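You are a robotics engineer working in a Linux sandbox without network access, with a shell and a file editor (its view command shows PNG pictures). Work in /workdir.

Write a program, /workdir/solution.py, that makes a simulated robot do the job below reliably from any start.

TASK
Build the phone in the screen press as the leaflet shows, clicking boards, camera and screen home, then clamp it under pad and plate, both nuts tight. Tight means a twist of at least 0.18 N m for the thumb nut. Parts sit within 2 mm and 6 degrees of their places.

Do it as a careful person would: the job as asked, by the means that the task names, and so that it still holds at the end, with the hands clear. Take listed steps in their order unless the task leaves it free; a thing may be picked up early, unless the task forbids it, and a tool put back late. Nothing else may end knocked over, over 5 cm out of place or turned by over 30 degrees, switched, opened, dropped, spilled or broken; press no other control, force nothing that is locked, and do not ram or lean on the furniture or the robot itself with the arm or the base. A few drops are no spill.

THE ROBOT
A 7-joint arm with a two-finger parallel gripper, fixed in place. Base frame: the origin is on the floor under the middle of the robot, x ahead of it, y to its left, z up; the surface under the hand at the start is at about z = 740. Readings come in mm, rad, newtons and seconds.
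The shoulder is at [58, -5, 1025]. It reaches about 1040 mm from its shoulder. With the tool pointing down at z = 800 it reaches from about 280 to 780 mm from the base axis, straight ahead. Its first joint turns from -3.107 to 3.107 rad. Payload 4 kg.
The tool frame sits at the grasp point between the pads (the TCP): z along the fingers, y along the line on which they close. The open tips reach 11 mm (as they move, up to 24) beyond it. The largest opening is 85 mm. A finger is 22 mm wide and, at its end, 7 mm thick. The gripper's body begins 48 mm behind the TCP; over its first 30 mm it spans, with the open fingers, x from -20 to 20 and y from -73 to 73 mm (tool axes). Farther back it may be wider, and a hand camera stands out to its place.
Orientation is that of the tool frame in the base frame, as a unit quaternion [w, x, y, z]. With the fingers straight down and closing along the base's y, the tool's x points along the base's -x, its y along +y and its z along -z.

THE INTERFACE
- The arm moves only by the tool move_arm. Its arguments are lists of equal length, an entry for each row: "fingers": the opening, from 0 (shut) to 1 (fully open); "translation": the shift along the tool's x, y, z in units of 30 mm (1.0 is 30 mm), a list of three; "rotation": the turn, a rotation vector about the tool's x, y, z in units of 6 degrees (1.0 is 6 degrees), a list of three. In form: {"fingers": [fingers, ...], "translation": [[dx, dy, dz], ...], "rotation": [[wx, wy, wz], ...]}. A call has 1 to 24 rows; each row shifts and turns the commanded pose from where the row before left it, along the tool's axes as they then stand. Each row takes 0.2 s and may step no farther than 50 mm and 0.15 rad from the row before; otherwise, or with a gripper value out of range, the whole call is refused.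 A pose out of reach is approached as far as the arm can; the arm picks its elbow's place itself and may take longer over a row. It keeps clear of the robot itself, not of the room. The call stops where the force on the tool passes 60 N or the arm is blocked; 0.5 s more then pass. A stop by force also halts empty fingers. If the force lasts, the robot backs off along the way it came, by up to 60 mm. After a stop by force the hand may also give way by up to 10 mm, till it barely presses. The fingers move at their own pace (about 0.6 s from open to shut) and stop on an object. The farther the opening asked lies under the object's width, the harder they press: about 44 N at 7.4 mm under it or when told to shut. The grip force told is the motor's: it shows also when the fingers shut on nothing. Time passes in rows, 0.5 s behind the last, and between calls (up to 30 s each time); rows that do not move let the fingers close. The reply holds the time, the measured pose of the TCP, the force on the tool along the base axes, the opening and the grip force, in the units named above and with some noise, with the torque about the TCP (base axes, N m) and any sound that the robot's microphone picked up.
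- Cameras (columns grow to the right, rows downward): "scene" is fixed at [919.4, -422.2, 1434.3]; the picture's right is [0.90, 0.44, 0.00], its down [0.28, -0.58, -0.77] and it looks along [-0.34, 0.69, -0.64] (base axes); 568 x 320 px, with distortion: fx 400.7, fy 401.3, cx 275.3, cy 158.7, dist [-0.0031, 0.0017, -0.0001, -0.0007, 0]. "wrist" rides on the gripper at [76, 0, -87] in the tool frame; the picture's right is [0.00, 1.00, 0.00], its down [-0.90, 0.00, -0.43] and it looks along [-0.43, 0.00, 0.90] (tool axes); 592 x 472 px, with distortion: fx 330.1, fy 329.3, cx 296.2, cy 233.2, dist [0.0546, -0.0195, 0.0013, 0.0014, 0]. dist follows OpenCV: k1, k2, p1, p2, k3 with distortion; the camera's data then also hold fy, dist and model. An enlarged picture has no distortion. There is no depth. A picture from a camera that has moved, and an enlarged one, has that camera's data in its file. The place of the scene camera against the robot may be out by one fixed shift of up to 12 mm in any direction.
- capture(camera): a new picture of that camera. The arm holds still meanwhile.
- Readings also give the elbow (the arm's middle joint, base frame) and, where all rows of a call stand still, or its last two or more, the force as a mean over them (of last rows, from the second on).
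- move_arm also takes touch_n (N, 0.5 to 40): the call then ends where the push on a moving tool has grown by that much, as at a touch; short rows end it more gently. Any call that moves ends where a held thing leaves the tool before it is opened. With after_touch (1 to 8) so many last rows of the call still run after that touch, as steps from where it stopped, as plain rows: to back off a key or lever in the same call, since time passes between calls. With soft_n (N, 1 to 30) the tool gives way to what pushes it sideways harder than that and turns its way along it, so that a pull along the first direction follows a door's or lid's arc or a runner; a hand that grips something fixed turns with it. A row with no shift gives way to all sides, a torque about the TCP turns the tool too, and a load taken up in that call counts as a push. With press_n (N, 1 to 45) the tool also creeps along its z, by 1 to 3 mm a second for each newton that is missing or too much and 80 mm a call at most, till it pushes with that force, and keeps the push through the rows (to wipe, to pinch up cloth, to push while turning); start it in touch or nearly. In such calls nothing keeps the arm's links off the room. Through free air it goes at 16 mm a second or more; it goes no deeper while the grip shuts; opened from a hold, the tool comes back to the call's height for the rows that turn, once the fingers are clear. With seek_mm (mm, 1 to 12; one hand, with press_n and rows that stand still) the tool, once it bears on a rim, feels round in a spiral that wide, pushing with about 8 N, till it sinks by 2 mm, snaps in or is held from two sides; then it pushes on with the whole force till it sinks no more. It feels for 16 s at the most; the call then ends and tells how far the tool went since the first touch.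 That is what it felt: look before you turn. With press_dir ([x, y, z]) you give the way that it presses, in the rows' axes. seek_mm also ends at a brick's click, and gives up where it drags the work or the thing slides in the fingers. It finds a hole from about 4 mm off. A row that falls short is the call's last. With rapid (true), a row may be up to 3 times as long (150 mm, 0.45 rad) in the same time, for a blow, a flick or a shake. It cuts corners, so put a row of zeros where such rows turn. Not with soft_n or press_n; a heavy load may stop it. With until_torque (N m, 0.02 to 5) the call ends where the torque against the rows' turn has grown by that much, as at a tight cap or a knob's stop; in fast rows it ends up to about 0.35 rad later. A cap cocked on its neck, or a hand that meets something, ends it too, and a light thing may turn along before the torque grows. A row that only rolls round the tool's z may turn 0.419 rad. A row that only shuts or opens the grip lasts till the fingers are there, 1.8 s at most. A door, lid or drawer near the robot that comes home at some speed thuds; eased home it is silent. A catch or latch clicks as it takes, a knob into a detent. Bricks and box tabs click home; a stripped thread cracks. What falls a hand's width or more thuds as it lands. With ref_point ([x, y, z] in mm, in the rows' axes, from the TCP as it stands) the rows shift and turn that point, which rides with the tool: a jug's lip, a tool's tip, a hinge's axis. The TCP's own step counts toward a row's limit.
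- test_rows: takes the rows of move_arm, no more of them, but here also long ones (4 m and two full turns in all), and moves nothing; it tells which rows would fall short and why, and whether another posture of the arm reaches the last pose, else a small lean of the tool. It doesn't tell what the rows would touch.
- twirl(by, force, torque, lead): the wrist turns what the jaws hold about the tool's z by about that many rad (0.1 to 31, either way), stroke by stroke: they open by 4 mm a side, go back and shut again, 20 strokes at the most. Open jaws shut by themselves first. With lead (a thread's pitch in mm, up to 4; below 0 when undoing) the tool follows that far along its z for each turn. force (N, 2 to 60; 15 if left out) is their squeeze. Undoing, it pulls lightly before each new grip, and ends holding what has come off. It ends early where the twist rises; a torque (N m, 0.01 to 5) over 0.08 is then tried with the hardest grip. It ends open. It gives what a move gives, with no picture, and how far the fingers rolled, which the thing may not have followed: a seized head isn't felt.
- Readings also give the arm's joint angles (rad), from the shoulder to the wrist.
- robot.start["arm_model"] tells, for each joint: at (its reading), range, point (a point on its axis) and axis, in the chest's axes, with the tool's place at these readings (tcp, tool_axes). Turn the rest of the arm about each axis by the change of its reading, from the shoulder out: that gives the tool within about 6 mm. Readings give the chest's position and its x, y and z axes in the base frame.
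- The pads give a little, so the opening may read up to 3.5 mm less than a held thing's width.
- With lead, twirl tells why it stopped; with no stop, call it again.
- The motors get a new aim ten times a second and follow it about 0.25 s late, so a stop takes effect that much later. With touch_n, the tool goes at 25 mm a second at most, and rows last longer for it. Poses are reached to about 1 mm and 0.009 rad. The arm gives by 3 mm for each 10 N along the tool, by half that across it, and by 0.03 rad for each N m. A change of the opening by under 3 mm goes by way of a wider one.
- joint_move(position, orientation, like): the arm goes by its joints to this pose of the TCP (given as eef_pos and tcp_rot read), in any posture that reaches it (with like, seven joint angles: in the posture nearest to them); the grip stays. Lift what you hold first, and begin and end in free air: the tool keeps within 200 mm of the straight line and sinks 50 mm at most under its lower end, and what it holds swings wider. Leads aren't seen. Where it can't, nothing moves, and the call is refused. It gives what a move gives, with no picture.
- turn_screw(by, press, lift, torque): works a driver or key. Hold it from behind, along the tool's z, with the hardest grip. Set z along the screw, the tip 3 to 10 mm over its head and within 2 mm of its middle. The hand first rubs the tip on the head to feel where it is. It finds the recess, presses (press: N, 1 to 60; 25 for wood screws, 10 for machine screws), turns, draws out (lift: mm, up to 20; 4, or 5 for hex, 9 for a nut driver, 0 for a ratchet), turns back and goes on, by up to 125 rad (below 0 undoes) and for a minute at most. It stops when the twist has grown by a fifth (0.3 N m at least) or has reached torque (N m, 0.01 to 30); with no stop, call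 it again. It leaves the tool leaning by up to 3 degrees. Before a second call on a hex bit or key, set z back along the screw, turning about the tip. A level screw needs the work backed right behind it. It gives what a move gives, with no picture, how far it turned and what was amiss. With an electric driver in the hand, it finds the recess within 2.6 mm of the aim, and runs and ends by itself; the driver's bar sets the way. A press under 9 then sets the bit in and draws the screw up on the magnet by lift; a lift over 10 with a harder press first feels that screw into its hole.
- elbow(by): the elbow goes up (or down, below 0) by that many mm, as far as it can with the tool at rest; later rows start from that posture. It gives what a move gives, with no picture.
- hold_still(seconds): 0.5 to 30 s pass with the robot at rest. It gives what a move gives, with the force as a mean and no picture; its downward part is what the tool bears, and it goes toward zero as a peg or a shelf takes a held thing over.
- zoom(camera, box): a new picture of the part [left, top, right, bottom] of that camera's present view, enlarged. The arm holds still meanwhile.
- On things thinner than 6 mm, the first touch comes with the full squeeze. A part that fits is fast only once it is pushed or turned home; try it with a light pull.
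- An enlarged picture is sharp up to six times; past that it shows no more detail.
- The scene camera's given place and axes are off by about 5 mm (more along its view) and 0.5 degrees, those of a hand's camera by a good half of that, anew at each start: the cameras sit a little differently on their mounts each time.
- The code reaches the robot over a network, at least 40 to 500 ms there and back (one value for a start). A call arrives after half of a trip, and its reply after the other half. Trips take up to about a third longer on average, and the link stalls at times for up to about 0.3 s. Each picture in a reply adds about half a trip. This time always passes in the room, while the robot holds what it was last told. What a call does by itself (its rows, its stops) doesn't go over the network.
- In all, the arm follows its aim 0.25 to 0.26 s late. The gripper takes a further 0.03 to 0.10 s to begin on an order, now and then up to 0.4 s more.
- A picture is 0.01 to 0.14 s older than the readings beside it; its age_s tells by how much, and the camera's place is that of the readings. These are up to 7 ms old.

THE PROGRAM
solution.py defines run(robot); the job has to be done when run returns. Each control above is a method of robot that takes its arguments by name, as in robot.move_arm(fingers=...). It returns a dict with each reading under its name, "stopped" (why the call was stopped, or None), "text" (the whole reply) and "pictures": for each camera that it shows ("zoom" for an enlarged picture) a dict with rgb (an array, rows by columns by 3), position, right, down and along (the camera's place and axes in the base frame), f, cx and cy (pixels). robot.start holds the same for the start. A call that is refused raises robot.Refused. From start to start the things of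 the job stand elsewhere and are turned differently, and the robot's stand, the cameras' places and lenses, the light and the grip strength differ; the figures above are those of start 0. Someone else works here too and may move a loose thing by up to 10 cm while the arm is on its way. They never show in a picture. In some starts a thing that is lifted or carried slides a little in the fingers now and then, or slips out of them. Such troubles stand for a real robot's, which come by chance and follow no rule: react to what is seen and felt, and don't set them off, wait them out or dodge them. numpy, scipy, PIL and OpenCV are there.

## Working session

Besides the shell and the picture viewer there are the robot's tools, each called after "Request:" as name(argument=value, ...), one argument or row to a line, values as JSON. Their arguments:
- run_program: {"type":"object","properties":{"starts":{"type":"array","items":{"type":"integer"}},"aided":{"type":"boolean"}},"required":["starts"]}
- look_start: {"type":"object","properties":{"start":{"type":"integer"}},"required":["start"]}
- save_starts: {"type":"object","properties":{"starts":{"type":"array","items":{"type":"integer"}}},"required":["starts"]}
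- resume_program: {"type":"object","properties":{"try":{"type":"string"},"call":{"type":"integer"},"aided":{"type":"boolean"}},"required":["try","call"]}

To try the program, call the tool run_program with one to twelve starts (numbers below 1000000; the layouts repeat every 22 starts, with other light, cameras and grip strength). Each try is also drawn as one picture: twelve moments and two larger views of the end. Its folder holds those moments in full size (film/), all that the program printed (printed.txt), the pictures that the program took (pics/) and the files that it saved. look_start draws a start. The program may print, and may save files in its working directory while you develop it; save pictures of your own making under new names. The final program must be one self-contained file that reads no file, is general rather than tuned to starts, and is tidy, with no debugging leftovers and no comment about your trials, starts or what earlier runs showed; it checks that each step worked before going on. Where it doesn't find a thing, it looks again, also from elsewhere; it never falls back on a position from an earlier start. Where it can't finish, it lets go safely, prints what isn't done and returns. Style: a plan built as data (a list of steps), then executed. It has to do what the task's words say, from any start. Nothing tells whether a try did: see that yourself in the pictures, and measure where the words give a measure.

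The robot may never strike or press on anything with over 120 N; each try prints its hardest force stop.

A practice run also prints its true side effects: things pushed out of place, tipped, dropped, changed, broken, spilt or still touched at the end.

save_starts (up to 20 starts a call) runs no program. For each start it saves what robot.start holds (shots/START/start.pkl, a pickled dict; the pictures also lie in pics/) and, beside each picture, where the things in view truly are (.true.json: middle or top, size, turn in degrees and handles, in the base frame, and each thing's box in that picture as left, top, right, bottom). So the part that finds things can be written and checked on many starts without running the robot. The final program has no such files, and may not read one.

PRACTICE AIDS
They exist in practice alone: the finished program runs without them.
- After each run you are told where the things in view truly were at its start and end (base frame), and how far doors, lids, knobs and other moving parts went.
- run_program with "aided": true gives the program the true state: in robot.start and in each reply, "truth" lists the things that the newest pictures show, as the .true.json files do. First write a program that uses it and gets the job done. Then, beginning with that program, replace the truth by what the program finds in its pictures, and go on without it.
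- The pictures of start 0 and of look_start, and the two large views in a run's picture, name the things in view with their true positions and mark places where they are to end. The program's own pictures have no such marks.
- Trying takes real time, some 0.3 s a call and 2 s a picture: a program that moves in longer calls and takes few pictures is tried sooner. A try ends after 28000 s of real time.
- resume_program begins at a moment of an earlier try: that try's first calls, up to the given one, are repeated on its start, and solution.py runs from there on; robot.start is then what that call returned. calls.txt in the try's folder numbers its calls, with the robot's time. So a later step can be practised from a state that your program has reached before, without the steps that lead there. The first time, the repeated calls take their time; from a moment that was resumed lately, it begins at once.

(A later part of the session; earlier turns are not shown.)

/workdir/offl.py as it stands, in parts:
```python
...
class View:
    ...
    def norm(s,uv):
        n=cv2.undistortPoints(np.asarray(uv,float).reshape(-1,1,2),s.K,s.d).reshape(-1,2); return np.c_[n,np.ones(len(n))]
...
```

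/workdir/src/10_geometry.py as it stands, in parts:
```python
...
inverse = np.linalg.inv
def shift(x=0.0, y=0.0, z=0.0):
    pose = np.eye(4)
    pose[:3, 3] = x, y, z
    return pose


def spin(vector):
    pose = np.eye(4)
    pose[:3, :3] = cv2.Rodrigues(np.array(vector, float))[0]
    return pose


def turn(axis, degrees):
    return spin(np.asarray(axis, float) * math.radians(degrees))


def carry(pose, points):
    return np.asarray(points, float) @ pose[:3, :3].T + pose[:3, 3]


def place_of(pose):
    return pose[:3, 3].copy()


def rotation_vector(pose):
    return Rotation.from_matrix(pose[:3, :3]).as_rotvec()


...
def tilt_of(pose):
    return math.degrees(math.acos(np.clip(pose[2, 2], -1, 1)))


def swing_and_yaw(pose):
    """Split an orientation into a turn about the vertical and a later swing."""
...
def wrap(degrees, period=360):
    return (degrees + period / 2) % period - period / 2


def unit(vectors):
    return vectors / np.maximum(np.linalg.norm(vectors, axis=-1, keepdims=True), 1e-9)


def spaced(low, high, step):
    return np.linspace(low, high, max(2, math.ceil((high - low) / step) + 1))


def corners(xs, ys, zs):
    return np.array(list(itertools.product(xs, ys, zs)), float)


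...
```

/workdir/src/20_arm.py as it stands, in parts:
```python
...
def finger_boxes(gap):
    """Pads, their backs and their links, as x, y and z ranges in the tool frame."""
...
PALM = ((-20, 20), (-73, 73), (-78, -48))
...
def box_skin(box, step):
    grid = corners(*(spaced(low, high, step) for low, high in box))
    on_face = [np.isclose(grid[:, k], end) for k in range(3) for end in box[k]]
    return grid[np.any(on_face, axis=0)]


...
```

View /workdir/v/a.png

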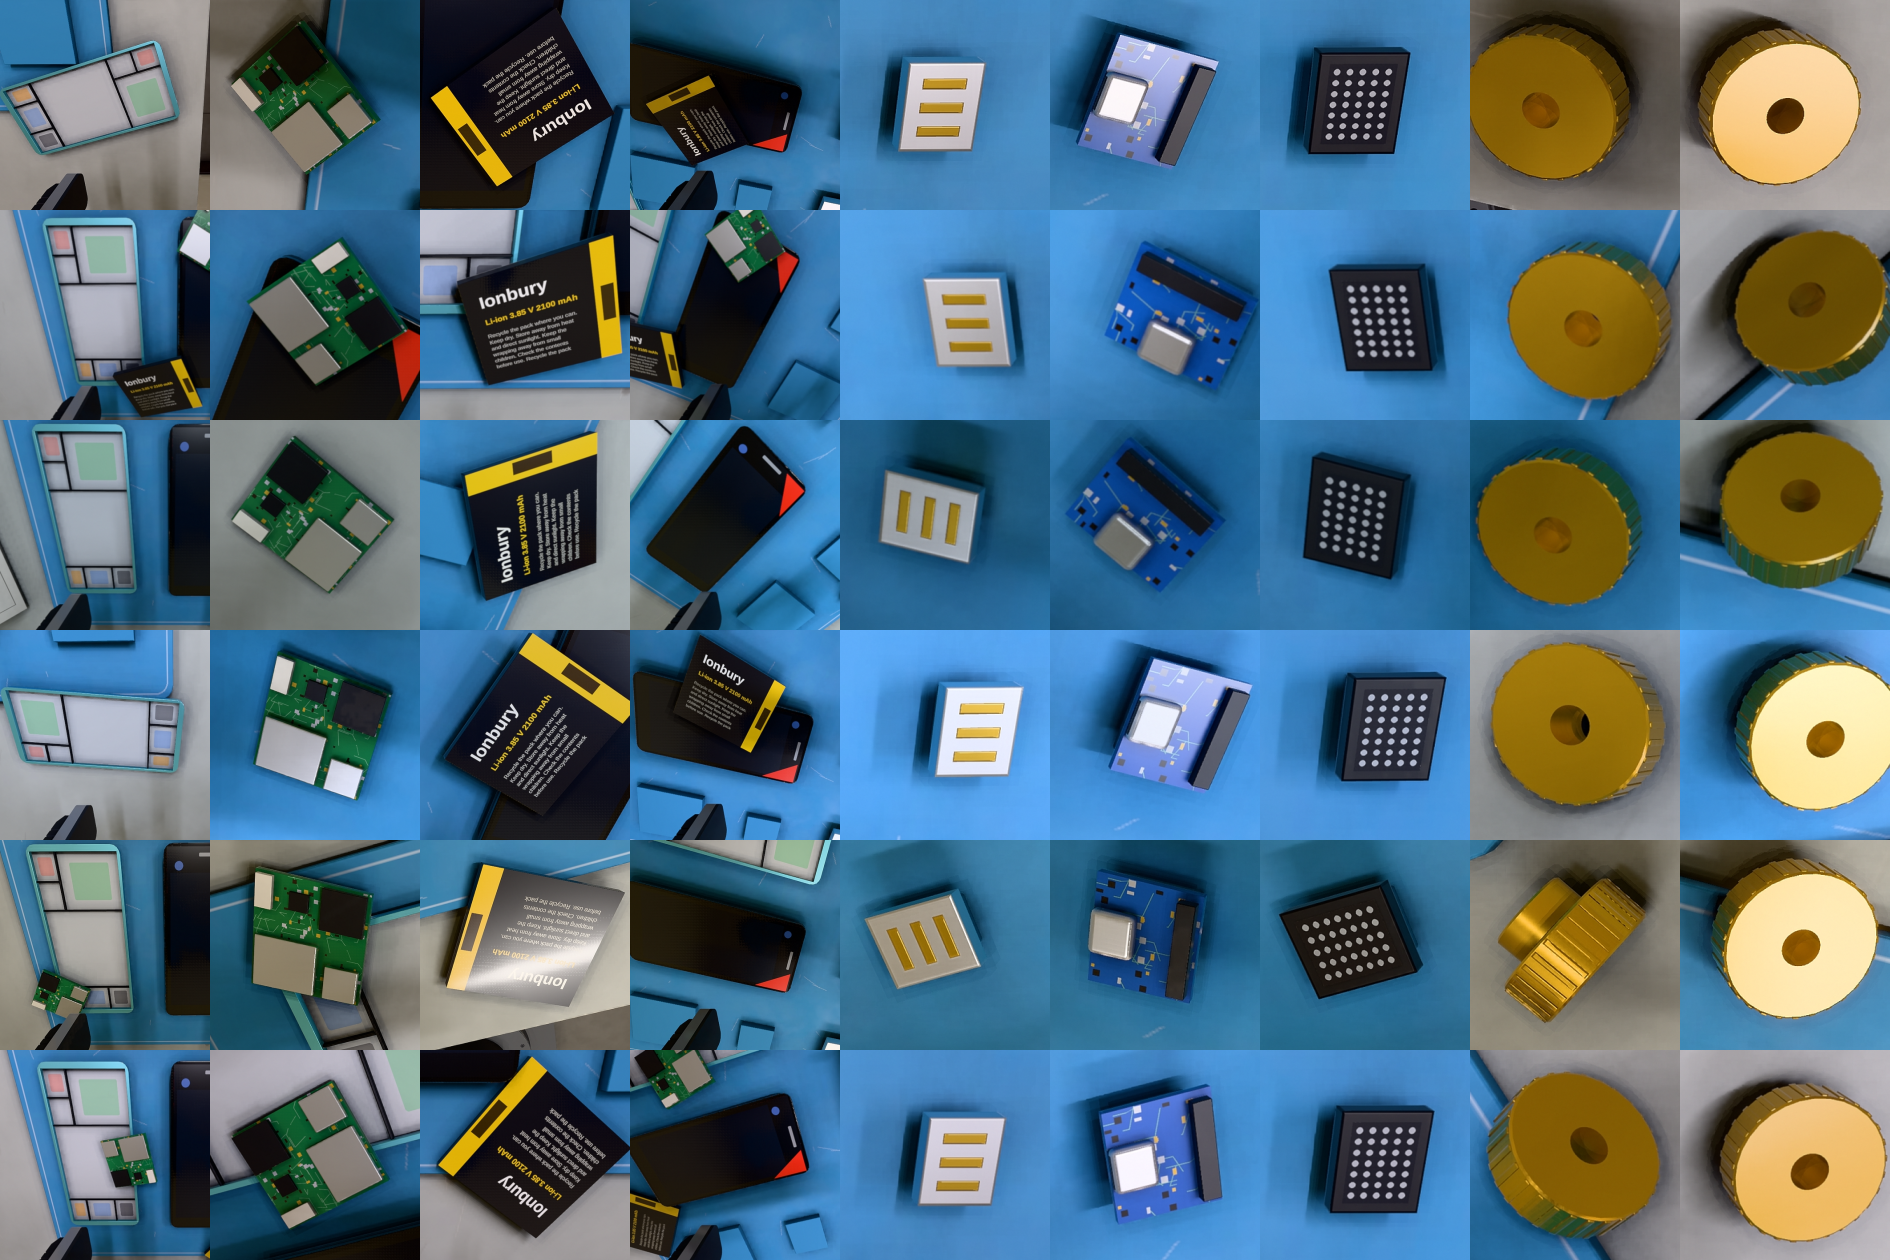

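```bash
cd /workdir; cat > src/30_models.py <<'EOF'
# -------------------------------------------------------------------- models

BRIGHT, DARK = 1, -1


@dataclass
class Face:
    """A flat, convex patch of a thing, as seen from above."""
    outline: np.ndarray
    z: float
    colour: str = None
    contrast: int = 0
    near_z: float = None
    edges: bool = True


def rectangle(xs, ys, z, colour=None, contrast=0, chamfer=0.0, **options):
    """near_z is the height of the edge that shows on the sides facing the camera (nan: none)."""
    (x0, x1), (y0, y1) = (span if isinstance(span, tuple) else (-span, span) for span in (xs, ys))
    c = chamfer
    outline = [(x0 + c, y0), (x1 - c, y0), (x1, y0 + c), (x1, y1 - c),
               (x1 - c, y1), (x0 + c, y1), (x0, y1 - c), (x0, y0 + c)]
    return Face(np.array(outline if c else outline[::2], float), z, colour, contrast, **options)


def disc(x, y, radius, z, colour=None, contrast=0, **options):
    count = int(np.clip(4 * round(radius), 4, 28))
    angles = 2 * np.pi * (np.arange(count) + 0.5) / count
    ring = radius / math.cos(math.pi / count) * np.c_[np.cos(angles), np.sin(angles)]
    return Face(ring + (x, y), z, colour, contrast, **options)


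def depth_inside(outline, points):
    sides = np.roll(outline, -1, axis=0) - outline
    inward = unit(np.c_[-sides[:, 1], sides[:, 0]])
    return ((points[:, None, :2] - outline) * inward).sum(axis=2).min(axis=1)


class Model:
    """The size of a thing, with sample points on its edges and colours."""

    def __init__(self, size, faces, symmetric=False):
        self.size = np.array(size, float)
        self.faces = faces
        self.symmetric = symmetric
        self.radius = math.hypot(*size[:2]) / 2
        self.edges = self.sample_edges()
        self.colours = self.sample_colours()

    def sample_edges(self):
        rows = []
        pitch = max(2.0, self.radius / 14)
        for index, face in enumerate(self.faces):
            breadth = np.ptp(face.outline, axis=0).min()
            near_z = face.z if face.near_z is None else face.near_z
            for start, end in zip(face.outline, np.roll(face.outline, -1, axis=0)):
                length = np.linalg.norm(end - start)
                tangent = (end - start) / length
                slanted_corner = len(face.outline) == 8 and 0.1 < abs(tangent[0]) < 0.9 and breadth > 20
                if not face.edges or slanted_corner or length < 1.2 < np.ptp(face.outline, axis=0).max() / 4:
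                    continue
                count = max(1, round(length / pitch))
                for u in (np.arange(count) + 0.5) / count:
                    rows.append((*(start + u * (end - start)), face.z, *tangent, 0, tangent[1], -tangent[0], 0,
                                 length / count, face.contrast, breadth, near_z, index))
        rows = np.array(rows)
        return dict(point=rows[:, 0:3], tangent=rows[:, 3:6], normal=rows[:, 6:9], length=rows[:, 9],
                    contrast=rows[:, 10], breadth=rows[:, 11], near_z=rows[:, 12], face=rows[:, 13])

    def sample_colours(self):
        """Groups of (colour, whether it is wanted there, points); the last group lies just outside."""
        half = self.size[:2] / 2
        step = max(0.7, self.radius / 60)
        grid = corners(spaced(-half[0], half[0], step), spaced(-half[1], half[1], step), [0])
        names = np.full(len(grid), "", object)
        inset = min(1.2, self.radius / 14)
        for face in self.faces:
            depth = depth_inside(face.outline, grid)
            names[depth > -inset] = ""
            names[depth > inset] = face.colour or ""
            grid[depth > inset, 2] = face.z
        dice = np.random.default_rng(0)
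        groups = [(name, True, dice.permutation(grid[names == name])[:24]) for name in sorted(set(names) - {""})]
        around = half + 3 + self.radius / 30
        ring = corners(spaced(-around[0], around[0], around[0] / 3), spaced(-around[1], around[1], around[1] / 2.5),
                       [self.size[2] / 2])
        ring = ring[np.isclose(abs(ring[:, :2]), around).any(axis=1)]
        body = self.faces[0].colour
        return groups + ([(body, False, ring)] if body else [])

    def top(self, pose):
        return pose @ shift(z=self.size[2]), self.size[:2] / 2

    def middle(self, pose):
        return carry(pose, (0, 0, self.size[2] / 2))

    def hull(self, step=10.0):
        x, y, z = self.size
        return box_skin(((-x / 2, x / 2), (-y / 2, y / 2), (0, z)), step)


NONE = math.nan
BOARD_THICKNESS = 6.0
PRESS_TOP = 18.0
BRACKET_TOP = 23.0
STUD_X, STUD_TOP = 82.0, 54.0
FLOOR, RIB_TOP, RIM_TOP = 1.4, 4.0, 5.2
PART_HEIGHT = 5.0
NUT_RADIUS, COLLAR_RADIUS, COLLAR_HEIGHT, NUT_HEIGHT = 13.2, 8.0, 6.0, 16.0

BRACKETS = [(tuple(sorted((sx * xs[0], sx * xs[1]))), tuple(sorted((sy * ys[0], sy * ys[1]))))
            for sx in (1, -1) for sy in (1, -1) for xs, ys in (((44, 70), (30.7, 35.7)), ((64.7, 70), (10, 35.7)))]

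PEDESTALS = [((-205, 0), (58, 24), 5), ((0, -90), (78, 19), 7), ((-160, -90), (14, 16), 7), ((-240, -90), (27, 25), 7),
             ((140, -95), (7, 8), 7), ((190, -95), (6, 5), 7), ((240, -95), (6, 5), 7),
             ((165, -40), (7, 6), 7), ((215, -40), (7, 4), 7)]


def rib(xs, ys):
    return rectangle(xs, ys, RIB_TOP, None, DARK, near_z=FLOOR)


def bracket_edge(start, end):
    return Face(np.array([start, end], float), BRACKET_TOP, None, BRIGHT)


MODELS = {
    "board": Model((620, 280, BOARD_THICKNESS), [
        rectangle(310, 140, BOARD_THICKNESS, "blue", chamfer=12, near_z=NONE),
    ], symmetric=True),
    "press": Model((196, 96, PRESS_TOP), [
        rectangle(98, 48, PRESS_TOP, "black", DARK, near_z=NONE),
        *[rectangle(xs, ys, BRACKET_TOP, "lime", BRIGHT) for xs, ys in BRACKETS],
    ], symmetric=True),
    "housing": Model((128, 60, RIM_TOP), [
        rectangle(64, 30, RIM_TOP, None, chamfer=6),
        rectangle(60, 28, FLOOR, "pale", edges=False),
        rectangle((-56.25, -43.25), (17.0, 25.2), FLOOR, "peach"),
        rectangle((-56.25, -43.25), (-5.45, 9.15), FLOOR, "lilac"),
        rectangle((-56.25, -43.25), (-24.95, -13.95), FLOOR, None, DARK),
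        rectangle((45.9, 56.9), (15.7, 25.1), FLOOR, "pink"),
        rectangle((30.05, 53.75), (-21.2, 4.8), FLOOR, "mint"),
        rib((-39.6, -38.8), 27), rib((22.7, 23.5), 27), rib((41.8, 42.6), (13.5, 27)),
        rib((-59, -40.5), (13.55, 14.35)), rib((-59, -40.5), (-10.6, -9.8)), rib((24.5, 59), (12.05, 12.85)),
    ]),
    "main board": Model((35, 39, PART_HEIGHT), [
        rectangle(17.5, 19.5, 2.8, "green", near_z=NONE),
        rectangle((-17, -12), (8, 18.5), 5, "pale", BRIGHT),
        rectangle((-6.6, -0.7), (8.5, 14.5), 3.8, "black", DARK, near_z=2.8),
        rectangle((3, 16.5), (5, 18.5), 5, "black", DARK, near_z=2.8),
        rectangle((-16.3, 2.7), (-18.2, -1.2), 5, "pale", BRIGHT),
        rectangle((6.1, 16.3), (-18.2, -7.2), 5, "pale", BRIGHT),
    ]),
    "card reader": Model((16.8, 13.8, PART_HEIGHT), [
        rectangle(8.3, 6.8, 4.9, "pale", BRIGHT),
        *[rectangle((x - 1, x + 1), 3.9, 5, "straw", DARK) for x in (-4.5, 0, 4.5)],
    ], symmetric=True),
    "camera": Model((16.2, 13.8, PART_HEIGHT), [
        rectangle(8.1, 6.9, 4.2, "red"),
        disc(0, 0, 5.6, 5, "black", DARK, near_z=4.2),
        disc(0, 0, 2.55, 5),
    ], symmetric=True),
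    "charging board": Model((19.3, 22, PART_HEIGHT), [
        rectangle(9.65, 11, 2.8, "navy"),
        rectangle((-9.9, -2), 4.3, 4.4, "pale", BRIGHT, chamfer=1.2, near_z=NONE),
        rectangle((5, 8.4), 9.5, 5, "black", DARK, near_z=2.8),
    ]),
    "motor": Model((19.3, 12.3, PART_HEIGHT), [
        rectangle(9.6, 6.1, 4.9, "orange"),
        rectangle(4.9, 5.05, 5, "orange"),
    ], symmetric=True),
    "speaker": Model((19.3, 16.2, PART_HEIGHT), [
        rectangle(9.65, 8.1, 4.9, "black", DARK, near_z=NONE),
        rectangle(6.8, 5.4, 5, None, edges=False),
        *[disc(2.06 * i, 2.38 * j, 0.65, 5, None, BRIGHT) for i in range(-3, 4) for j in range(-2, 3)],
    ], symmetric=True),
    "battery": Model((60, 55, PART_HEIGHT), [
        rectangle(30, 27.5, 5, "black", near_z=NONE),
        rectangle((-25, 16), (-20, 20), 5, None, edges=False),
        rectangle((21.3, 30), 27.5, 5, "yellow", BRIGHT),
        rectangle((24, 28.8), 8.25, 5, None, DARK),
    ]),
    "screen": Model((128, 60, 4.6), [
        rectangle(64, 30, 4.4, "black", DARK, chamfer=6, near_z=NONE),
        disc(51.5, 20.5, 2.7, 4.6, "navy", BRIGHT),
        rectangle((56.6, 58.8), 8, 4.6, None, BRIGHT),
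        Face(np.array([(61, -10.5), (43.5, -28), (61, -28)]), 4.6, "red", BRIGHT),
    ]),
    "pad": Model((118, 52, 8), [rectangle(59, 26, 8, "yellow")], symmetric=True),
    "plate": Model((190, 48, 8), [
        rectangle(95, 24, 8, "pale"),
        disc(-STUD_X, 0, 4.1, 8, None, DARK), disc(STUD_X, 0, 4.1, 8, None, DARK),
    ], symmetric=True),
    "nut": Model((2 * NUT_RADIUS, 2 * NUT_RADIUS, NUT_HEIGHT), [
        disc(0, 0, 13, NUT_HEIGHT, "gold"), disc(0, 0, 3.3, NUT_HEIGHT),
    ], symmetric=True),
}
NUT_UNDERSIDE = Model(MODELS["nut"].size, [
    disc(0, 0, 13, NUT_HEIGHT - COLLAR_HEIGHT, "gold"),
    disc(0, 0, COLLAR_RADIUS, NUT_HEIGHT), disc(0, 0, 3.3, NUT_HEIGHT),
])


EOF
cat > src/40_vision.py <<'EOF'
# -------------------------------------------------------------------- vision

# Hue with its tolerance (degrees), then the ranges of saturation and value.
COLOURS = {
    "blue": (203, 14, (0.4, 9), (0.15, 9)),
    "navy": (226, 14, (0.25, 9), (0.15, 9)),
    "lilac": (225, 25, (0.13, 0.6), (0.3, 9)),
    "green": (140, 32, (0.3, 9), (0.1, 9)),
    "mint": (135, 45, (0.09, 0.5), (0.3, 9)),
    "lime": (78, 14, (0.45, 9), (0.25, 9)),
    "yellow": (51, 11, (0.45, 9), (0.3, 9)),
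    "straw": (45, 18, (0.15, 9), (0.3, 9)),
    "gold": (43, 13, (0.35, 9), (0.2, 9)),
    "orange": (29, 11, (0.4, 9), (0.3, 9)),
    "peach": (32, 18, (0.22, 0.75), (0.3, 9)),
    "red": (0, 18, (0.35, 9), (0.2, 9)),
    "pink": (0, 25, (0.15, 0.6), (0.3, 9)),
    "black": (0, 180, (-9, 9), (-9, 0.3)),
    "pale": (0, 180, (-9, 0.27), (0.33, 9)),
}


def ramp(values, low, high, softness):
    return np.clip(0.5 + np.minimum(values - low, high - values) / softness, 0, 1)


def likeness(hsv, colour):
    hue, spread, saturations, values = COLOURS[colour]
    return (ramp(abs(wrap(hsv[..., 0] - hue)), -99, spread + (spread == 180) * 99, 10)
            * ramp(hsv[..., 1], *saturations, 0.12) * ramp(hsv[..., 2], *values, 0.16))


class View:
    """A picture with its camera, and with the parts of it that are hidden."""

    def __init__(self, picture, mount=np.eye(4), gains=np.ones(3)):
        self.rgb = (picture["rgb"] * gains / 255).astype(np.float32)
        self.hsv = cv2.cvtColor(self.rgb, cv2.COLOR_RGB2HSV)
        self.focal = np.array([picture["f"], picture.get("fy", picture["f"])])
        self.centre = np.array([picture["cx"], picture["cy"]])
        self.distortion = np.array(picture.get("dist", np.zeros(5)), float)
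        self.told = shift(*picture["position"])
        axes = np.array([picture["right"], picture["down"], picture["along"]]).T
        self.told[:3, :3] = Rotation.from_matrix(axes).as_matrix()
        self.pose = self.told @ mount
        self.open = np.ones(self.rgb.shape[:2], np.float32)
        self.open[[0, -1]] = self.open[:, [0, -1]] = 0
        self.maps = {}

    @property
    def eye(self):
        return self.pose[:3, 3]

    def project(self, points):
        local = (points - self.eye) @ self.pose[:3, :3]
        x, y = (local[..., k] / np.maximum(local[..., 2], 1.0) for k in (0, 1))
        k1, k2, p1, p2, _ = self.distortion
        r2 = np.minimum(x * x + y * y, 2.0)
        radial = 1 + r2 * (k1 + r2 * k2)
        bent = np.stack([x * radial + 2 * p1 * x * y + p2 * (r2 + 2 * x * x),
                         y * radial + 2 * p2 * x * y + p1 * (r2 + 2 * y * y)], axis=-1)
        return bent * self.focal + self.centre

    def rays(self, pixels):
        flat = ((np.asarray(pixels, float) - self.centre) / self.focal).reshape(-1, 1, 2)
        flat = cv2.undistortPoints(flat, np.eye(3), self.distortion).reshape(-1, 2)
        return unit(np.c_[flat, np.ones(len(flat))] @ self.pose[:3, :3].T)

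    def on_level(self, pixels, z):
        rays = self.rays(pixels)
        return self.eye + rays * ((z - self.eye[2]) / np.minimum(rays[:, 2], -0.05))[:, None]

    def pixel_size(self, point):
        return float((point - self.eye) @ self.pose[:3, 2] / self.focal[0])

    def read(self, image, points):
        pixels = self.project(points).astype(np.float32)
        flat = pixels.reshape(len(pixels), -1, 2)
        values = cv2.remap(image, flat, None, cv2.INTER_LINEAR)
        return values.reshape(pixels.shape[:-1] + image.shape[2:])

    def colour(self, name):
        if name not in self.maps:
            self.maps[name] = likeness(self.hsv, name).astype(np.float32)
        return self.maps[name]

    def hide(self, pose, box, margin=0.8):
        """Blank out a box that stands between the camera and the work."""
        points = carry(pose, corners(*((low - margin, high + margin) for low, high in box)))
        outline = cv2.convexHull(np.clip(self.project(points), -9e3, 9e3).round().astype(np.int32))
        cv2.fillConvexPoly(self.open, outline, 0.0)


def crossing(origins, rays):
    """The point nearest to all of the rays."""
    across = [np.eye(3) - np.outer(ray, ray) for ray in rays]
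    return np.linalg.lstsq(sum(across), sum(a @ o for a, o in zip(across, origins)), rcond=None)[0]


def blend(agreements):
    return np.exp(np.mean([np.log(0.12 + 0.88 * value) for value in agreements], axis=0))


def colour_match(model, pose, view):
    """How well the picture has the model's colours where they belong (None if out of view)."""
    agreements = []
    for name, wanted, points in model.colours:
        points = carry(pose, points)
        shown = view.read(view.open, points) > 0.9
        if shown.sum() > 2:
            share = view.read(view.colour(name), points)[shown].mean()
            agreements.append(share if wanted else 1 - share)
    return float(blend(agreements)) if agreements else 0.0


def scan(model, view, middle, reach, z, count=3):
    """Level poses around `middle` whose colours suit the model, best first, with scores."""
    cell = max(1.0, model.radius / 24)
    border = math.ceil(1.15 * (model.radius + 6) / cell) + 1
    inner = math.ceil(reach / cell)
    offsets = np.arange(-inner - border, inner + border + 1) * cell
    top = model.size[2]
    ground = np.dstack([*np.meshgrid(offsets + middle[0], offsets + middle[1]), np.full((len(offsets),) * 2, z + top)])
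    shown = view.read(view.open, ground)
    layers = [view.read(view.colour(name), ground) for name, _, _ in model.colours]
    layers = [cv2.blur(layer if wanted else 1 - layer, (2, 2), anchor=(0, 0)) * shown + 0.2 * (1 - shown)
              for layer, (_, wanted, _) in zip(layers, model.colours)]
    side = 2 * inner + 1
    yaws = np.arange(0, 180 if model.symmetric else 360, 5.0 if model.radius > 20 else 10.0)
    scores = np.zeros((len(yaws), side, side), np.float32)
    for score, yaw in zip(scores, yaws):
        agreements = []
        for layer, (_, _, points) in zip(layers, model.colours):
            cells = np.floor(carry(turn(Z, yaw), points)[:, :2] / cell).astype(int) + border
            agreements.append(sum(layer[j:j + side, i:i + side] for i, j in cells) / len(cells))
        score[:] = blend(agreements)
    found = []
    apart = math.ceil(model.size[:2].min() / 2 / cell)
    for _ in range(count):
        k, j, i = np.unravel_index(scores.argmax(), scores.shape)
        pose = shift(middle[0] + (i - inner) * cell, middle[1] + (j - inner) * cell, z) @ turn(Z, yaws[k])
        found.append((float(scores[k, j, i]), pose))
        alike = abs(wrap(yaws - yaws[k], 180 if model.symmetric else 360)) < 50
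        scores[alike, max(j - apart, 0):j + apart + 1, max(i - apart, 0):i + apart + 1] = 0
    return found


def trace_edges(model, pose, view, window):
    """Find the model's edges in the picture, within `window` mm of where they are expected."""
    edges = model.edges
    local_eye = carry(inverse(pose), view.eye)
    sight = unit(local_eye - edges["point"])
    facing = (sight * edges["normal"]).sum(axis=1) > 0.03
    local = edges["point"].copy()
    local[facing, 2] = edges["near_z"][facing]
    use = np.flatnonzero(~np.isnan(local[:, 2]) & (sight[:, 2] > 0.25)
                         & ((edges["breadth"] > 1.2 * window) | (edges["length"] > 2 * edges["breadth"])))
    points = carry(pose, local[use])
    tangents, normals = (edges[key][use] @ pose[:3, :3].T for key in ("tangent", "normal"))
    step = max(window / 9, 0.5 * view.pixel_size(place_of(pose)))
    across = np.arange(-math.ceil(window / step) - 2, math.ceil(window / step) + 3) * step
    along = edges["length"][use, None] * np.array([-0.3, 0, 0.3])
    grid = (points[:, None, None] + along[:, :, None, None] * tangents[:, None, None]
            + across[:, None] * normals[:, None, None])
    if not len(use):
        return None
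    shown = view.read(view.open, grid)[:, :, 2:-2].min(axis=(1, 2)) > 0.9
    profile = view.read(view.rgb, grid).mean(axis=1) ** 0.7
    slope = profile[:, 2:] - profile[:, :-2]
    strength = np.linalg.norm(slope, axis=2)
    strength[slope.sum(axis=2) * edges["contrast"][use, None] > 0] *= 0.15
    inner = across[1:-1]
    peaks = (strength[:, 1:-1] >= strength[:, :-2]) & (strength[:, 1:-1] >= strength[:, 2:])
    liking = np.sqrt(strength[:, 1:-1]) * np.exp(-0.5 * (inner[1:-1] / (0.75 * max(window, step))) ** 2) * peaks
    best, row = liking.argmax(axis=1) + 1, np.arange(len(use))
    low, peak, high = (strength[row, best + k] for k in (-1, 0, 1))
    offset = inner[best] + step * np.clip(0.5 * (low - high) / np.minimum(low - 2 * peak + high, -1e-6), -0.5, 0.5)
    planes = unit(np.cross(points + offset[:, None] * normals - view.eye, tangents))
    traced = dict(point=points, plane=planes, offset=offset, miss=((points - view.eye) * planes).sum(axis=1),
                  weight=np.clip((peak * (liking.max(axis=1) > 0) - 0.012) / 0.05, 0, 1), index=use, facing=facing[use])
    return {key: value[shown] for key, value in traced.items()} if shown.any() else None


def motion_rows(traced, pivot):
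    return np.c_[traced["plane"], np.cross(traced["point"] - pivot, traced["plane"])]


def robust_step(rows, misses, weights, scale, stiffness, pull):
    """A least-squares step that gives little weight to outliers."""
    step = np.zeros(rows.shape[1])
    for _ in range(4):
        trust = weights / (1 + ((misses + rows @ step) / scale) ** 2) ** 2 / scale ** 2
        normal = (rows * trust[:, None]).T @ rows + np.diag(stiffness)
        step = -np.linalg.solve(normal, rows.T @ (trust * misses) + stiffness * pull)
    return step


def nudged(pose, step):
    return shift(*(place_of(pose) + step[:3])) @ spin(step[3:]) @ shift(*-place_of(pose)) @ pose


def fit(model, start, views, window=3.0, z_slack=5.0, tilt_slack=8.0):
    """Move the model until its edges lie on those in the pictures; gives pose and quality."""
    stiffness = 4 / np.array([5, 5, z_slack, math.radians(tilt_slack), math.radians(tilt_slack), 0.2]) ** 2
    finest = max(0.55, 1.6 * min(view.pixel_size(place_of(start)) for view in views))
    pose = start
    for size in np.r_[window, np.geomspace(max(window, finest), finest, 6), finest]:
        traces = [traced for view in views if (traced := trace_edges(model, pose, view, size))]
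        if not traces:
            return start, 0.0
        traced = {key: np.concatenate([one[key] for one in traces]) for key in traces[0]}
        pull = np.r_[place_of(pose) - place_of(start), rotation_vector(pose @ inverse(start))]
        pose = nudged(pose, robust_step(motion_rows(traced, place_of(pose)), traced["miss"], traced["weight"],
                                        size * 0.55, stiffness, pull))
    traces = [traced for view in views if (traced := trace_edges(model, pose, view, 1.8 * finest))]
    hits = np.concatenate([[0.0]] + [t["weight"] * np.exp(-(t["miss"] / (0.6 * finest)) ** 2) for t in traces])
    sharpness = hits.sum() / max(len(hits), 0.2 * len(model.edges["point"]) * len(views))
    return pose, float(sharpness * math.sqrt(max(colour_match(model, pose, view) for view in views)))


def calibrate(model, pose, views):
    """Find how the camera really sits on its mount, from several views of one level thing."""
    mount = np.eye(4)
    stiffness = 1 / np.array([99, 99, 99, 1e-4, 1e-4, 9, 9, 9, 9, 0.1, 0.1, 0.1]) ** 2
    for size in (6, 5, 4, 3, 2, 1.5, 1.2, 1, 1, 1):
        rows, traces = [], []
        for view in views:
            if traced := trace_edges(model, pose, view, size):
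                of_camera = motion_rows(traced, view.eye).reshape(-1, 3) @ view.pose[:3, :3]
                rows.append(np.c_[motion_rows(traced, place_of(pose)), -of_camera.reshape(-1, 6)])
                traces.append(traced)
        step = robust_step(np.vstack(rows), *(np.concatenate([t[key] for t in traces]) for key in ("miss", "weight")),
                           size * 0.5, stiffness, np.zeros(12))
        pose, mount = nudged(pose, step[:6]), mount @ shift(*step[6:9]) @ spin(step[9:])
        for view in views:
            view.pose = view.told @ mount
    return pose, mount


def locate(model, views, guess, reach):
    """The best pose of a flat thing within `reach` of the guess, with its quality."""
    starts = [guess]
    sightings = [scan(model, view, place_of(guess), reach, guess[2, 3], 2) for view in views]
    for choice in itertools.product(*sightings):
        yaws = [swing_and_yaw(pose)[1] for _, pose in choice]
        if all(abs(wrap(yaw - yaws[0], 180 if model.symmetric else 360)) < 25 for yaw in yaws):
            tops = [carry(pose, Z * model.size[2]) for _, pose in choice]
            top = crossing([view.eye for view in views], [unit(top - view.eye) for top, view in zip(tops, views)])
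            if len(views) > 1 and abs(top[2] - tops[0][2]) < 45:
                starts.append(shift(*(top - Z * model.size[2])) @ turn(Z, yaws[0]))
    starts += [found[0][1] for found in sightings]
    window = float(np.clip(model.radius / 7, 2.0, 5.0))
    results = [fit(model, start, views, window, 20, 20) for start in starts]
    pose, quality = max(results, key=lambda result: result[1])
    return max([(pose, quality), fit(model, pose, views, window / 2, 20, 20)], key=lambda result: result[1])


EOF
cat > offlib.py <<'EOF'
import glob,pickle
src=''.join(open(f).read() for f in sorted(glob.glob('/workdir/src/[1-9]*.py')))
exec(compile(src,'src','exec'))
np.set_printoptions(precision=2,suppress=True,linewidth=170)
NAMES={'phone housing':'housing','card reader':'card reader','loudspeaker':'speaker','vibration motor':'motor','phone battery':'battery','foam pad':'pad','pressure plate':'plate','main board':'main board','charging board':'charging board','selfie camera':'camera','new screen':'screen','thumb nut':'nut','screen press':'press','blue job board':'board'}
def mkview(o,mount=np.eye(4)):
    v=View(list(o['pictures'].values())[0],mount)
    for b in finger_boxes(o['gap'])+[PALM]: v.hide(o['tool'],b,1.5)
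    return v
def draw(model,pose,v):
    im=(np.clip(v.rgb,0,1)*255*(0.6+0.4*v.open[...,None])).astype(np.uint8).copy()
    for f in model.faces:
        if f.edges: cv2.polylines(im,[(v.project(carry(pose,np.c_[f.outline,np.full(len(f.outline),f.z)]))*16).astype(np.int32)],True,(255,0,255),1,cv2.LINE_AA,4)
    return im
def save(n,im): cv2.imwrite(n,im[...,::-1])
def desc(model,pose): return f"{model.middle(pose)} yaw {swing_and_yaw(pose)[1]:.1f} tilt {tilt_of(pose):.1f}"
EOF
cat > t1.py <<'EOF'
from offlib import *
import time
out={}
for s in (1,2,4,5,6,8,9):
    L,truth,st=pickle.load(open(f'runs/010_start{s}/log.pkl','rb'))
    vs=[mkview(o) for o in L if o['tag']=='screen press']
    t=[t for t in truth if t['name']=='screen press'][0]
    m=MODELS['press']
    pose,mount=calibrate(m,shift(t['centre'][0]+2,t['centre'][1]-2,748)@turn(Z,-44),vs)
    print('start',s,len(vs),desc(m,pose),t['centre'],place_of(mount),np.degrees(rotation_vector(mount)),fit(m,pose,vs,1)[1])
    res=[('press',pose,vs)]
    for t in truth:
        os=[o for o in L if o.get('thing')==t]
        n=NAMES.get(t['name'])
        if not os or n=='nut': continue
        vs=[mkview(o,mount) for o in os]; m=MODELS[n]; t0=time.time()
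        g=shift(t['centre'][0]+7,t['centre'][1]-5,750)@turn(Z,t['yaw']+60)
        pose,q=locate(m,vs,g,25)
        e=m.middle(pose)-t['centre']; ey=wrap(swing_and_yaw(pose)[1]-t['yaw'],180 if m.symmetric else 360)
        print(f"  {n:15s} q {q:.2f} col {[round(colour_match(m,pose,v),2) for v in vs]} err {e} yaw {ey:.1f} tilt {tilt_of(pose):.1f}/{t['tilt']} z {pose[2,3]:.2f} {time.time()-t0:.1f}s",'BAD' if abs(e).max()>1.3 or abs(ey)>1.5 or abs(tilt_of(pose)-t['tilt'])>1.5 else '')
        res.append((n,pose,vs))
    out[s]=(mount,[(n,p) for n,p,_ in res])
pickle.dump(out,open('fits.pkl','wb'))
EOF
python3 t1.py
```

```text
start 1 4 [575.85 272.63 756.14] yaw -45.2 tilt 0.0 [576.0, 272.0, 773.0] [ 4.44  1.97 -1.59] [ 0.   -0.31  0.14] 0.758520516069488
  housing         q 0.79 col [1.0, 1.0] err [-0.48  0.32  0.71] yaw -0.2 tilt 0.5/0 z 747.11 0.3s 
  card reader     q 0.64 col [1.0, 0.78] err [-1.25 -0.48  0.32] yaw -0.8 tilt 3.8/0 z 753.82 0.2s BAD
  speaker         q 0.72 col [1.0, 0.99] err [-0.4   0.02  1.11] yaw -0.3 tilt 0.3/0 z 754.61 0.2s 
  motor           q 0.73 col [1.0, 1.0] err [-0.88 -0.62  1.7 ] yaw -0.9 tilt 2.4/0 z 755.21 0.1s BAD
  battery         q 0.77 col [0.78, 0.77] err [-1.38  0.51  0.84] yaw 0.1 tilt 1.2/0 z 756.34 0.3s BAD
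  pad             q 0.67 col [1.0, 0.96] err [-0.61 -0.03 -0.94] yaw 0.1 tilt 4.0/5 z 744.07 0.2s 
  plate           q 0.72 col [1.0, 1.0] err [0.26 0.68 0.92] yaw -0.4 tilt 0.7/0 z 753.92 0.2s 
  main board      q 0.71 col [0.99, 1.0] err [-0.78  0.62  1.6 ] yaw -1.0 tilt 11.0/12 z 747.14 0.4s BAD
  charging board  q 0.60 col [0.9, 0.76] err [-1.34 -0.54 -2.52] yaw -1.5 tilt 12.1/0 z 751.04 0.3s BAD
  camera          q 0.71 col [1.0, 0.61] err [0.41 0.66 1.43] yaw -0.7 tilt 1.9/0 z 754.93 0.2s BAD
  screen          q 0.62 col [0.89, 0.46] err [-0.18  0.57  1.21] yaw -0.2 tilt 0.2/0 z 751.91 0.2s 
start 2 4 [575.59 272.23 756.16] yaw -45.0 tilt 0.0 [576.0, 272.0, 773.0] [-3.45  0.97 -0.7 ] [-0.02 -0.36  0.01] 0.6680587145754449
  housing         q 0.70 col [0.99, 1.0] err [-1.09 -0.77  1.24] yaw -0.0 tilt 0.3/0 z 747.64 0.4s 
  card reader     q 0.77 col [1.0, 1.0] err [-1.23 -0.42  1.54] yaw 0.0 tilt 2.1/0 z 755.05 0.2s BAD
  speaker         q 0.97 col [1.0, 0.97] err [-0.53 -0.34  1.57] yaw 0.0 tilt 0.6/0 z 755.07 0.2s BAD
  motor           q 0.96 col [1.0, 1.0] err [-1.05 -0.73  1.49] yaw -0.3 tilt 1.2/0 z 754.99 0.1s BAD
  battery         q 0.87 col [0.94, 0.92] err [-1.41 -0.07  2.04] yaw 0.4 tilt 11.8/11 z 755.59 0.3s BAD
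  pad             q 0.90 col [1.0, 1.0] err [-1.12  0.15  0.87] yaw 0.6 tilt 0.7/0 z 746.87 0.2s 
  plate           q 0.85 col [1.0, 1.0] err [-0.32 -0.09  0.9 ] yaw -0.1 tilt 0.9/0 z 753.90 0.2s 
  main board      q 0.74 col [1.0, 0.99] err [-0.72 -0.63  2.35] yaw -0.6 tilt 1.4/0 z 757.85 0.3s BAD
  charging board  q 0.67 col [0.91, 0.88] err [-1.12 -0.69  0.28] yaw -0.2 tilt 3.7/0 z 753.79 0.2s BAD
  camera          q 0.81 col [1.0, 0.94] err [-0.73 -0.19  0.71] yaw -0.2 tilt 0.7/0 z 754.21 0.2s 
  screen          q 0.36 col [0.55, 0.54] err [0.11 0.27 1.09] yaw -0.0 tilt 1.9/0 z 751.80 0.3s BAD
start 4 4 [576.14 342.11 755.11] yaw -45.1 tilt 0.0 [576.0, 343.0, 773.0] [0.52 2.01 0.99] [ 0.02  0.04 -0.34] 0.6899319351587592
  housing         q 0.74 col [1.0, 1.0] err [-0.69 -0.89  0.41] yaw -0.1 tilt 0.1/0 z 746.81 0.4s 
  speaker         q 0.70 col [1.0, 0.83] err [-0.18  0.11 -2.72] yaw -0.0 tilt 1.5/0 z 750.78 0.2s BAD
  motor           q 0.86 col [0.99, 1.0] err [-0.68 -0.81  0.68] yaw -0.1 tilt 1.4/0 z 754.18 0.1s 
  battery         q 0.96 col [0.99, 1.0] err [ 0.02 -1.49  0.5 ] yaw 0.6 tilt 12.3/12 z 749.06 0.3s BAD
  pad             q 0.82 col [1.0, 1.0] err [-0.14 -1.17  0.44] yaw 0.3 tilt 0.5/0 z 746.44 0.2s 
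  plate           q 0.83 col [1.0, 1.0] err [ 0.14 -1.06  1.15] yaw -0.1 tilt 1.3/0 z 754.15 0.2s 
  main board      q 0.71 col [0.99, 0.99] err [-0.   -1.58  0.52] yaw 0.1 tilt 0.6/0 z 741.02 0.3s BAD
  charging board  q 0.65 col [0.91, 0.76] err [-0.34 -0.58  0.02] yaw -0.2 tilt 3.7/0 z 753.53 0.2s BAD
  camera          q 0.92 col [1.0, 0.59] err [ 0.08 -1.03  0.69] yaw -0.1 tilt 1.5/0 z 754.20 0.2s 
  screen          q 0.75 col [1.0, 0.95] err [ 0.4  -1.07  0.51] yaw -0.1 tilt 0.4/0 z 751.21 0.2s 
  card reader     q 0.88 col [1.0, 1.0] err [-0.39 -0.64  0.86] yaw -0.5 tilt 2.0/0 z 754.36 0.1s BAD
start 5 4 [576.55 414.74 756.27] yaw -44.5 tilt 0.0 [576.0, 414.0, 773.0] [-3.98  3.13  0.26] [ 0.16  0.36 -0.33] 0.7291431401161304
  housing         q 0.70 col [0.91, 1.0] err [0.95 0.77 2.35] yaw 0.6 tilt 6.7/6 z 745.77 0.3s BAD
  card reader     q 0.67 col [1.0, 1.0] err [0.46 0.12 1.69] yaw 0.5 tilt 3.1/0 z 755.20 0.1s BAD
  speaker         q 0.59 col [1.0, 0.93] err [ 1.11  4.78 -4.6 ] yaw 0.6 tilt 4.7/0 z 748.91 0.2s BAD
  motor           q 0.81 col [1.0, 1.0] err [0.56 0.65 2.14] yaw 0.1 tilt 1.1/0 z 755.64 0.1s BAD
  battery         q 0.55 col [0.81, 0.62] err [-1.05  0.26  5.28] yaw 0.3 tilt 2.8/0 z 760.78 0.3s BAD
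  pad             q 0.91 col [1.0, 1.0] err [0.16 1.28 1.53] yaw 0.9 tilt 8.9/9 z 746.58 0.1s BAD
  plate           q 0.57 col [1.0, 1.0] err [0.33 0.51 1.53] yaw 0.6 tilt 1.0/0 z 754.53 0.2s BAD
  main board      q 0.63 col [0.98, 0.35] err [0.47 1.14 1.56] yaw 1.1 tilt 1.2/0 z 748.06 0.3s BAD
  charging board  q 0.63 col [0.91, 0.54] err [0.77 1.16 0.94] yaw 0.1 tilt 1.3/0 z 754.44 0.3s 
  camera          q 0.68 col [0.99, 0.49] err [0.52 0.91 0.79] yaw 0.7 tilt 0.6/0 z 754.29 0.2s 
  screen          q 0.51 col [0.95, 0.7] err [0.43 1.31 2.03] yaw 0.5 tilt 0.6/0 z 752.73 0.2s BAD
start 6 4 [611.66 377.43 760.94] yaw -45.3 tilt 0.0 [612.0, 378.0, 773.0] [ 2.29  6.04 -5.18] [ 0.1  -0.18  0.41] 0.7410791277973889
  housing         q 0.60 col [0.95, 0.64] err [-1.18 -0.77  7.21] yaw -0.4 tilt 1.2/0 z 753.61 0.4s BAD
  card reader     q 0.77 col [1.0, 1.0] err [-1.05 -1.04  6.92] yaw -0.6 tilt 1.8/0 z 760.42 0.2s BAD
  speaker         q 0.55 col [1.0, 0.66] err [-5.21  0.79 -2.6 ] yaw 0.3 tilt 7.4/0 z 750.92 0.2s BAD
  motor           q 0.78 col [1.0, 1.0] err [-0.55 -1.69  6.51] yaw -0.1 tilt 2.6/0 z 760.01 0.1s BAD
  battery         q 0.84 col [0.99, 0.53] err [-1.06 -0.87  7.21] yaw -0.5 tilt 6.4/6 z 750.72 0.2s BAD
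  pad             q 0.86 col [1.0, 1.0] err [-1.86 -1.85  5.43] yaw -0.2 tilt 0.5/0 z 751.44 0.2s BAD
  plate           q 0.77 col [0.96, 1.0] err [-0.92 -0.51  6.61] yaw -0.3 tilt 3.0/0 z 759.61 0.2s BAD
  main board      q 0.76 col [0.89, 0.55] err [-0.41 -1.55  7.12] yaw 0.1 tilt 0.4/0 z 758.62 0.3s BAD
  charging board  q 0.62 col [0.88, 0.59] err [ 0.34 -1.45  7.11] yaw -0.5 tilt 1.5/0 z 760.61 0.2s BAD
  camera          q 0.62 col [1.0, 0.65] err [-0.5  -0.58  6.6 ] yaw -1.0 tilt 4.1/0 z 760.11 0.2s BAD
  screen          q 0.69 col [0.95, 0.49] err [-0.7  -0.55  6.96] yaw -0.2 tilt 0.8/0 z 757.66 0.2s BAD
start 8 4 [540.54 377.62 756.99] yaw -44.9 tilt 0.0 [541.0, 378.0, 773.0] [ -1.97   3.99 -11.42] [ 0.17 -0.37  0.07] 0.7670332188146414
  housing         q 0.87 col [1.0, 1.0] err [ 0.15 -0.76  2.44] yaw -0.4 tilt 0.3/0 z 742.84 0.3s BAD
  card reader     q 0.88 col [1.0, 1.0] err [-0.16 -0.53  2.28] yaw -0.3 tilt 3.2/0 z 755.78 0.1s BAD
  speaker         q 0.65 col [1.0, 0.87] err [-0.3   1.66 -2.91] yaw -0.0 tilt 2.9/0 z 750.60 0.2s BAD
  motor           q 0.89 col [1.0, 1.0] err [ 0.27 -1.17  2.95] yaw -0.2 tilt 1.1/0 z 756.45 0.1s BAD
  battery         q 0.90 col [0.97, 0.97] err [-0.51 -0.42  2.33] yaw 0.3 tilt 0.7/0 z 748.83 0.2s BAD
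  pad             q 0.95 col [1.0, 1.0] err [ 0.02 -1.04  2.02] yaw 0.1 tilt 0.4/0 z 748.02 0.1s BAD
  plate           q 0.88 col [0.92, 1.0] err [ 0.05 -0.42  2.26] yaw 0.1 tilt 1.8/0 z 755.27 0.2s BAD
  main board      q 0.67 col [0.74, 0.99] err [-0.61 -0.53  2.6 ] yaw -0.9 tilt 9.6/10 z 753.14 0.3s BAD
  charging board  q 0.70 col [0.87, 0.85] err [ 0.43 -1.22  2.25] yaw -0.4 tilt 4.0/0 z 755.75 0.3s BAD
  camera          q 0.85 col [1.0, 0.82] err [-0.44 -0.14  2.14] yaw 0.1 tilt 1.8/0 z 755.64 0.2s BAD
  screen          q 0.85 col [0.99, 1.0] err [-0.72 -0.78  2.62] yaw 0.1 tilt 0.5/0 z 753.32 0.3s BAD
start 9 4 [611.45 237.08 757.23] yaw -45.0 tilt 0.0 [612.0, 237.0, 773.0] [ 1.18  1.04 -0.8 ] [ 0.07 -0.26  0.05] 0.7124303896314759
  housing         q 0.79 col [0.94, 0.95] err [-0.42  0.1   2.43] yaw -0.0 tilt 0.4/0 z 748.83 0.4s BAD
  card reader     q 0.85 col [1.0, 1.0] err [-0.28 -0.52  2.64] yaw -0.2 tilt 3.7/0 z 756.14 0.2s BAD
  speaker         q 0.68 col [1.0, 0.87] err [-0.63  1.97 -2.44] yaw -0.2 tilt 3.0/0 z 751.06 0.2s BAD
  motor           q 0.93 col [1.0, 1.0] err [-0.45 -0.11  2.82] yaw -0.3 tilt 0.8/0 z 756.32 0.2s BAD
  battery         q 0.90 col [1.0, 0.99] err [-0.44 -0.37  1.86] yaw -0.4 tilt 0.5/0 z 748.36 0.3s BAD
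  pad             q 0.85 col [1.0, 1.0] err [ 0.13 -0.04  1.44] yaw 0.1 tilt 0.3/0 z 747.44 0.2s BAD
  plate           q 0.89 col [1.0, 1.0] err [-0.16 -0.04  2.3 ] yaw -0.1 tilt 1.8/0 z 755.30 0.2s BAD
  main board      q 0.67 col [1.0, 0.7] err [-0.6  -0.17  3.45] yaw -0.4 tilt 8.4/8 z 753.97 0.3s BAD
  charging board  q 0.65 col [0.93, 0.59] err [0.38 0.1  2.32] yaw -0.8 tilt 3.6/0 z 755.82 0.2s BAD
  camera          q 0.91 col [1.0, 0.77] err [-0.47 -0.12  2.22] yaw 0.1 tilt 0.8/0 z 755.72 0.2s BAD
  screen          q 0.75 col [0.97, 0.91] err [-0.46 -0.02  2.57] yaw 0.0 tilt 1.1/0 z 753.27 0.2s BAD
```

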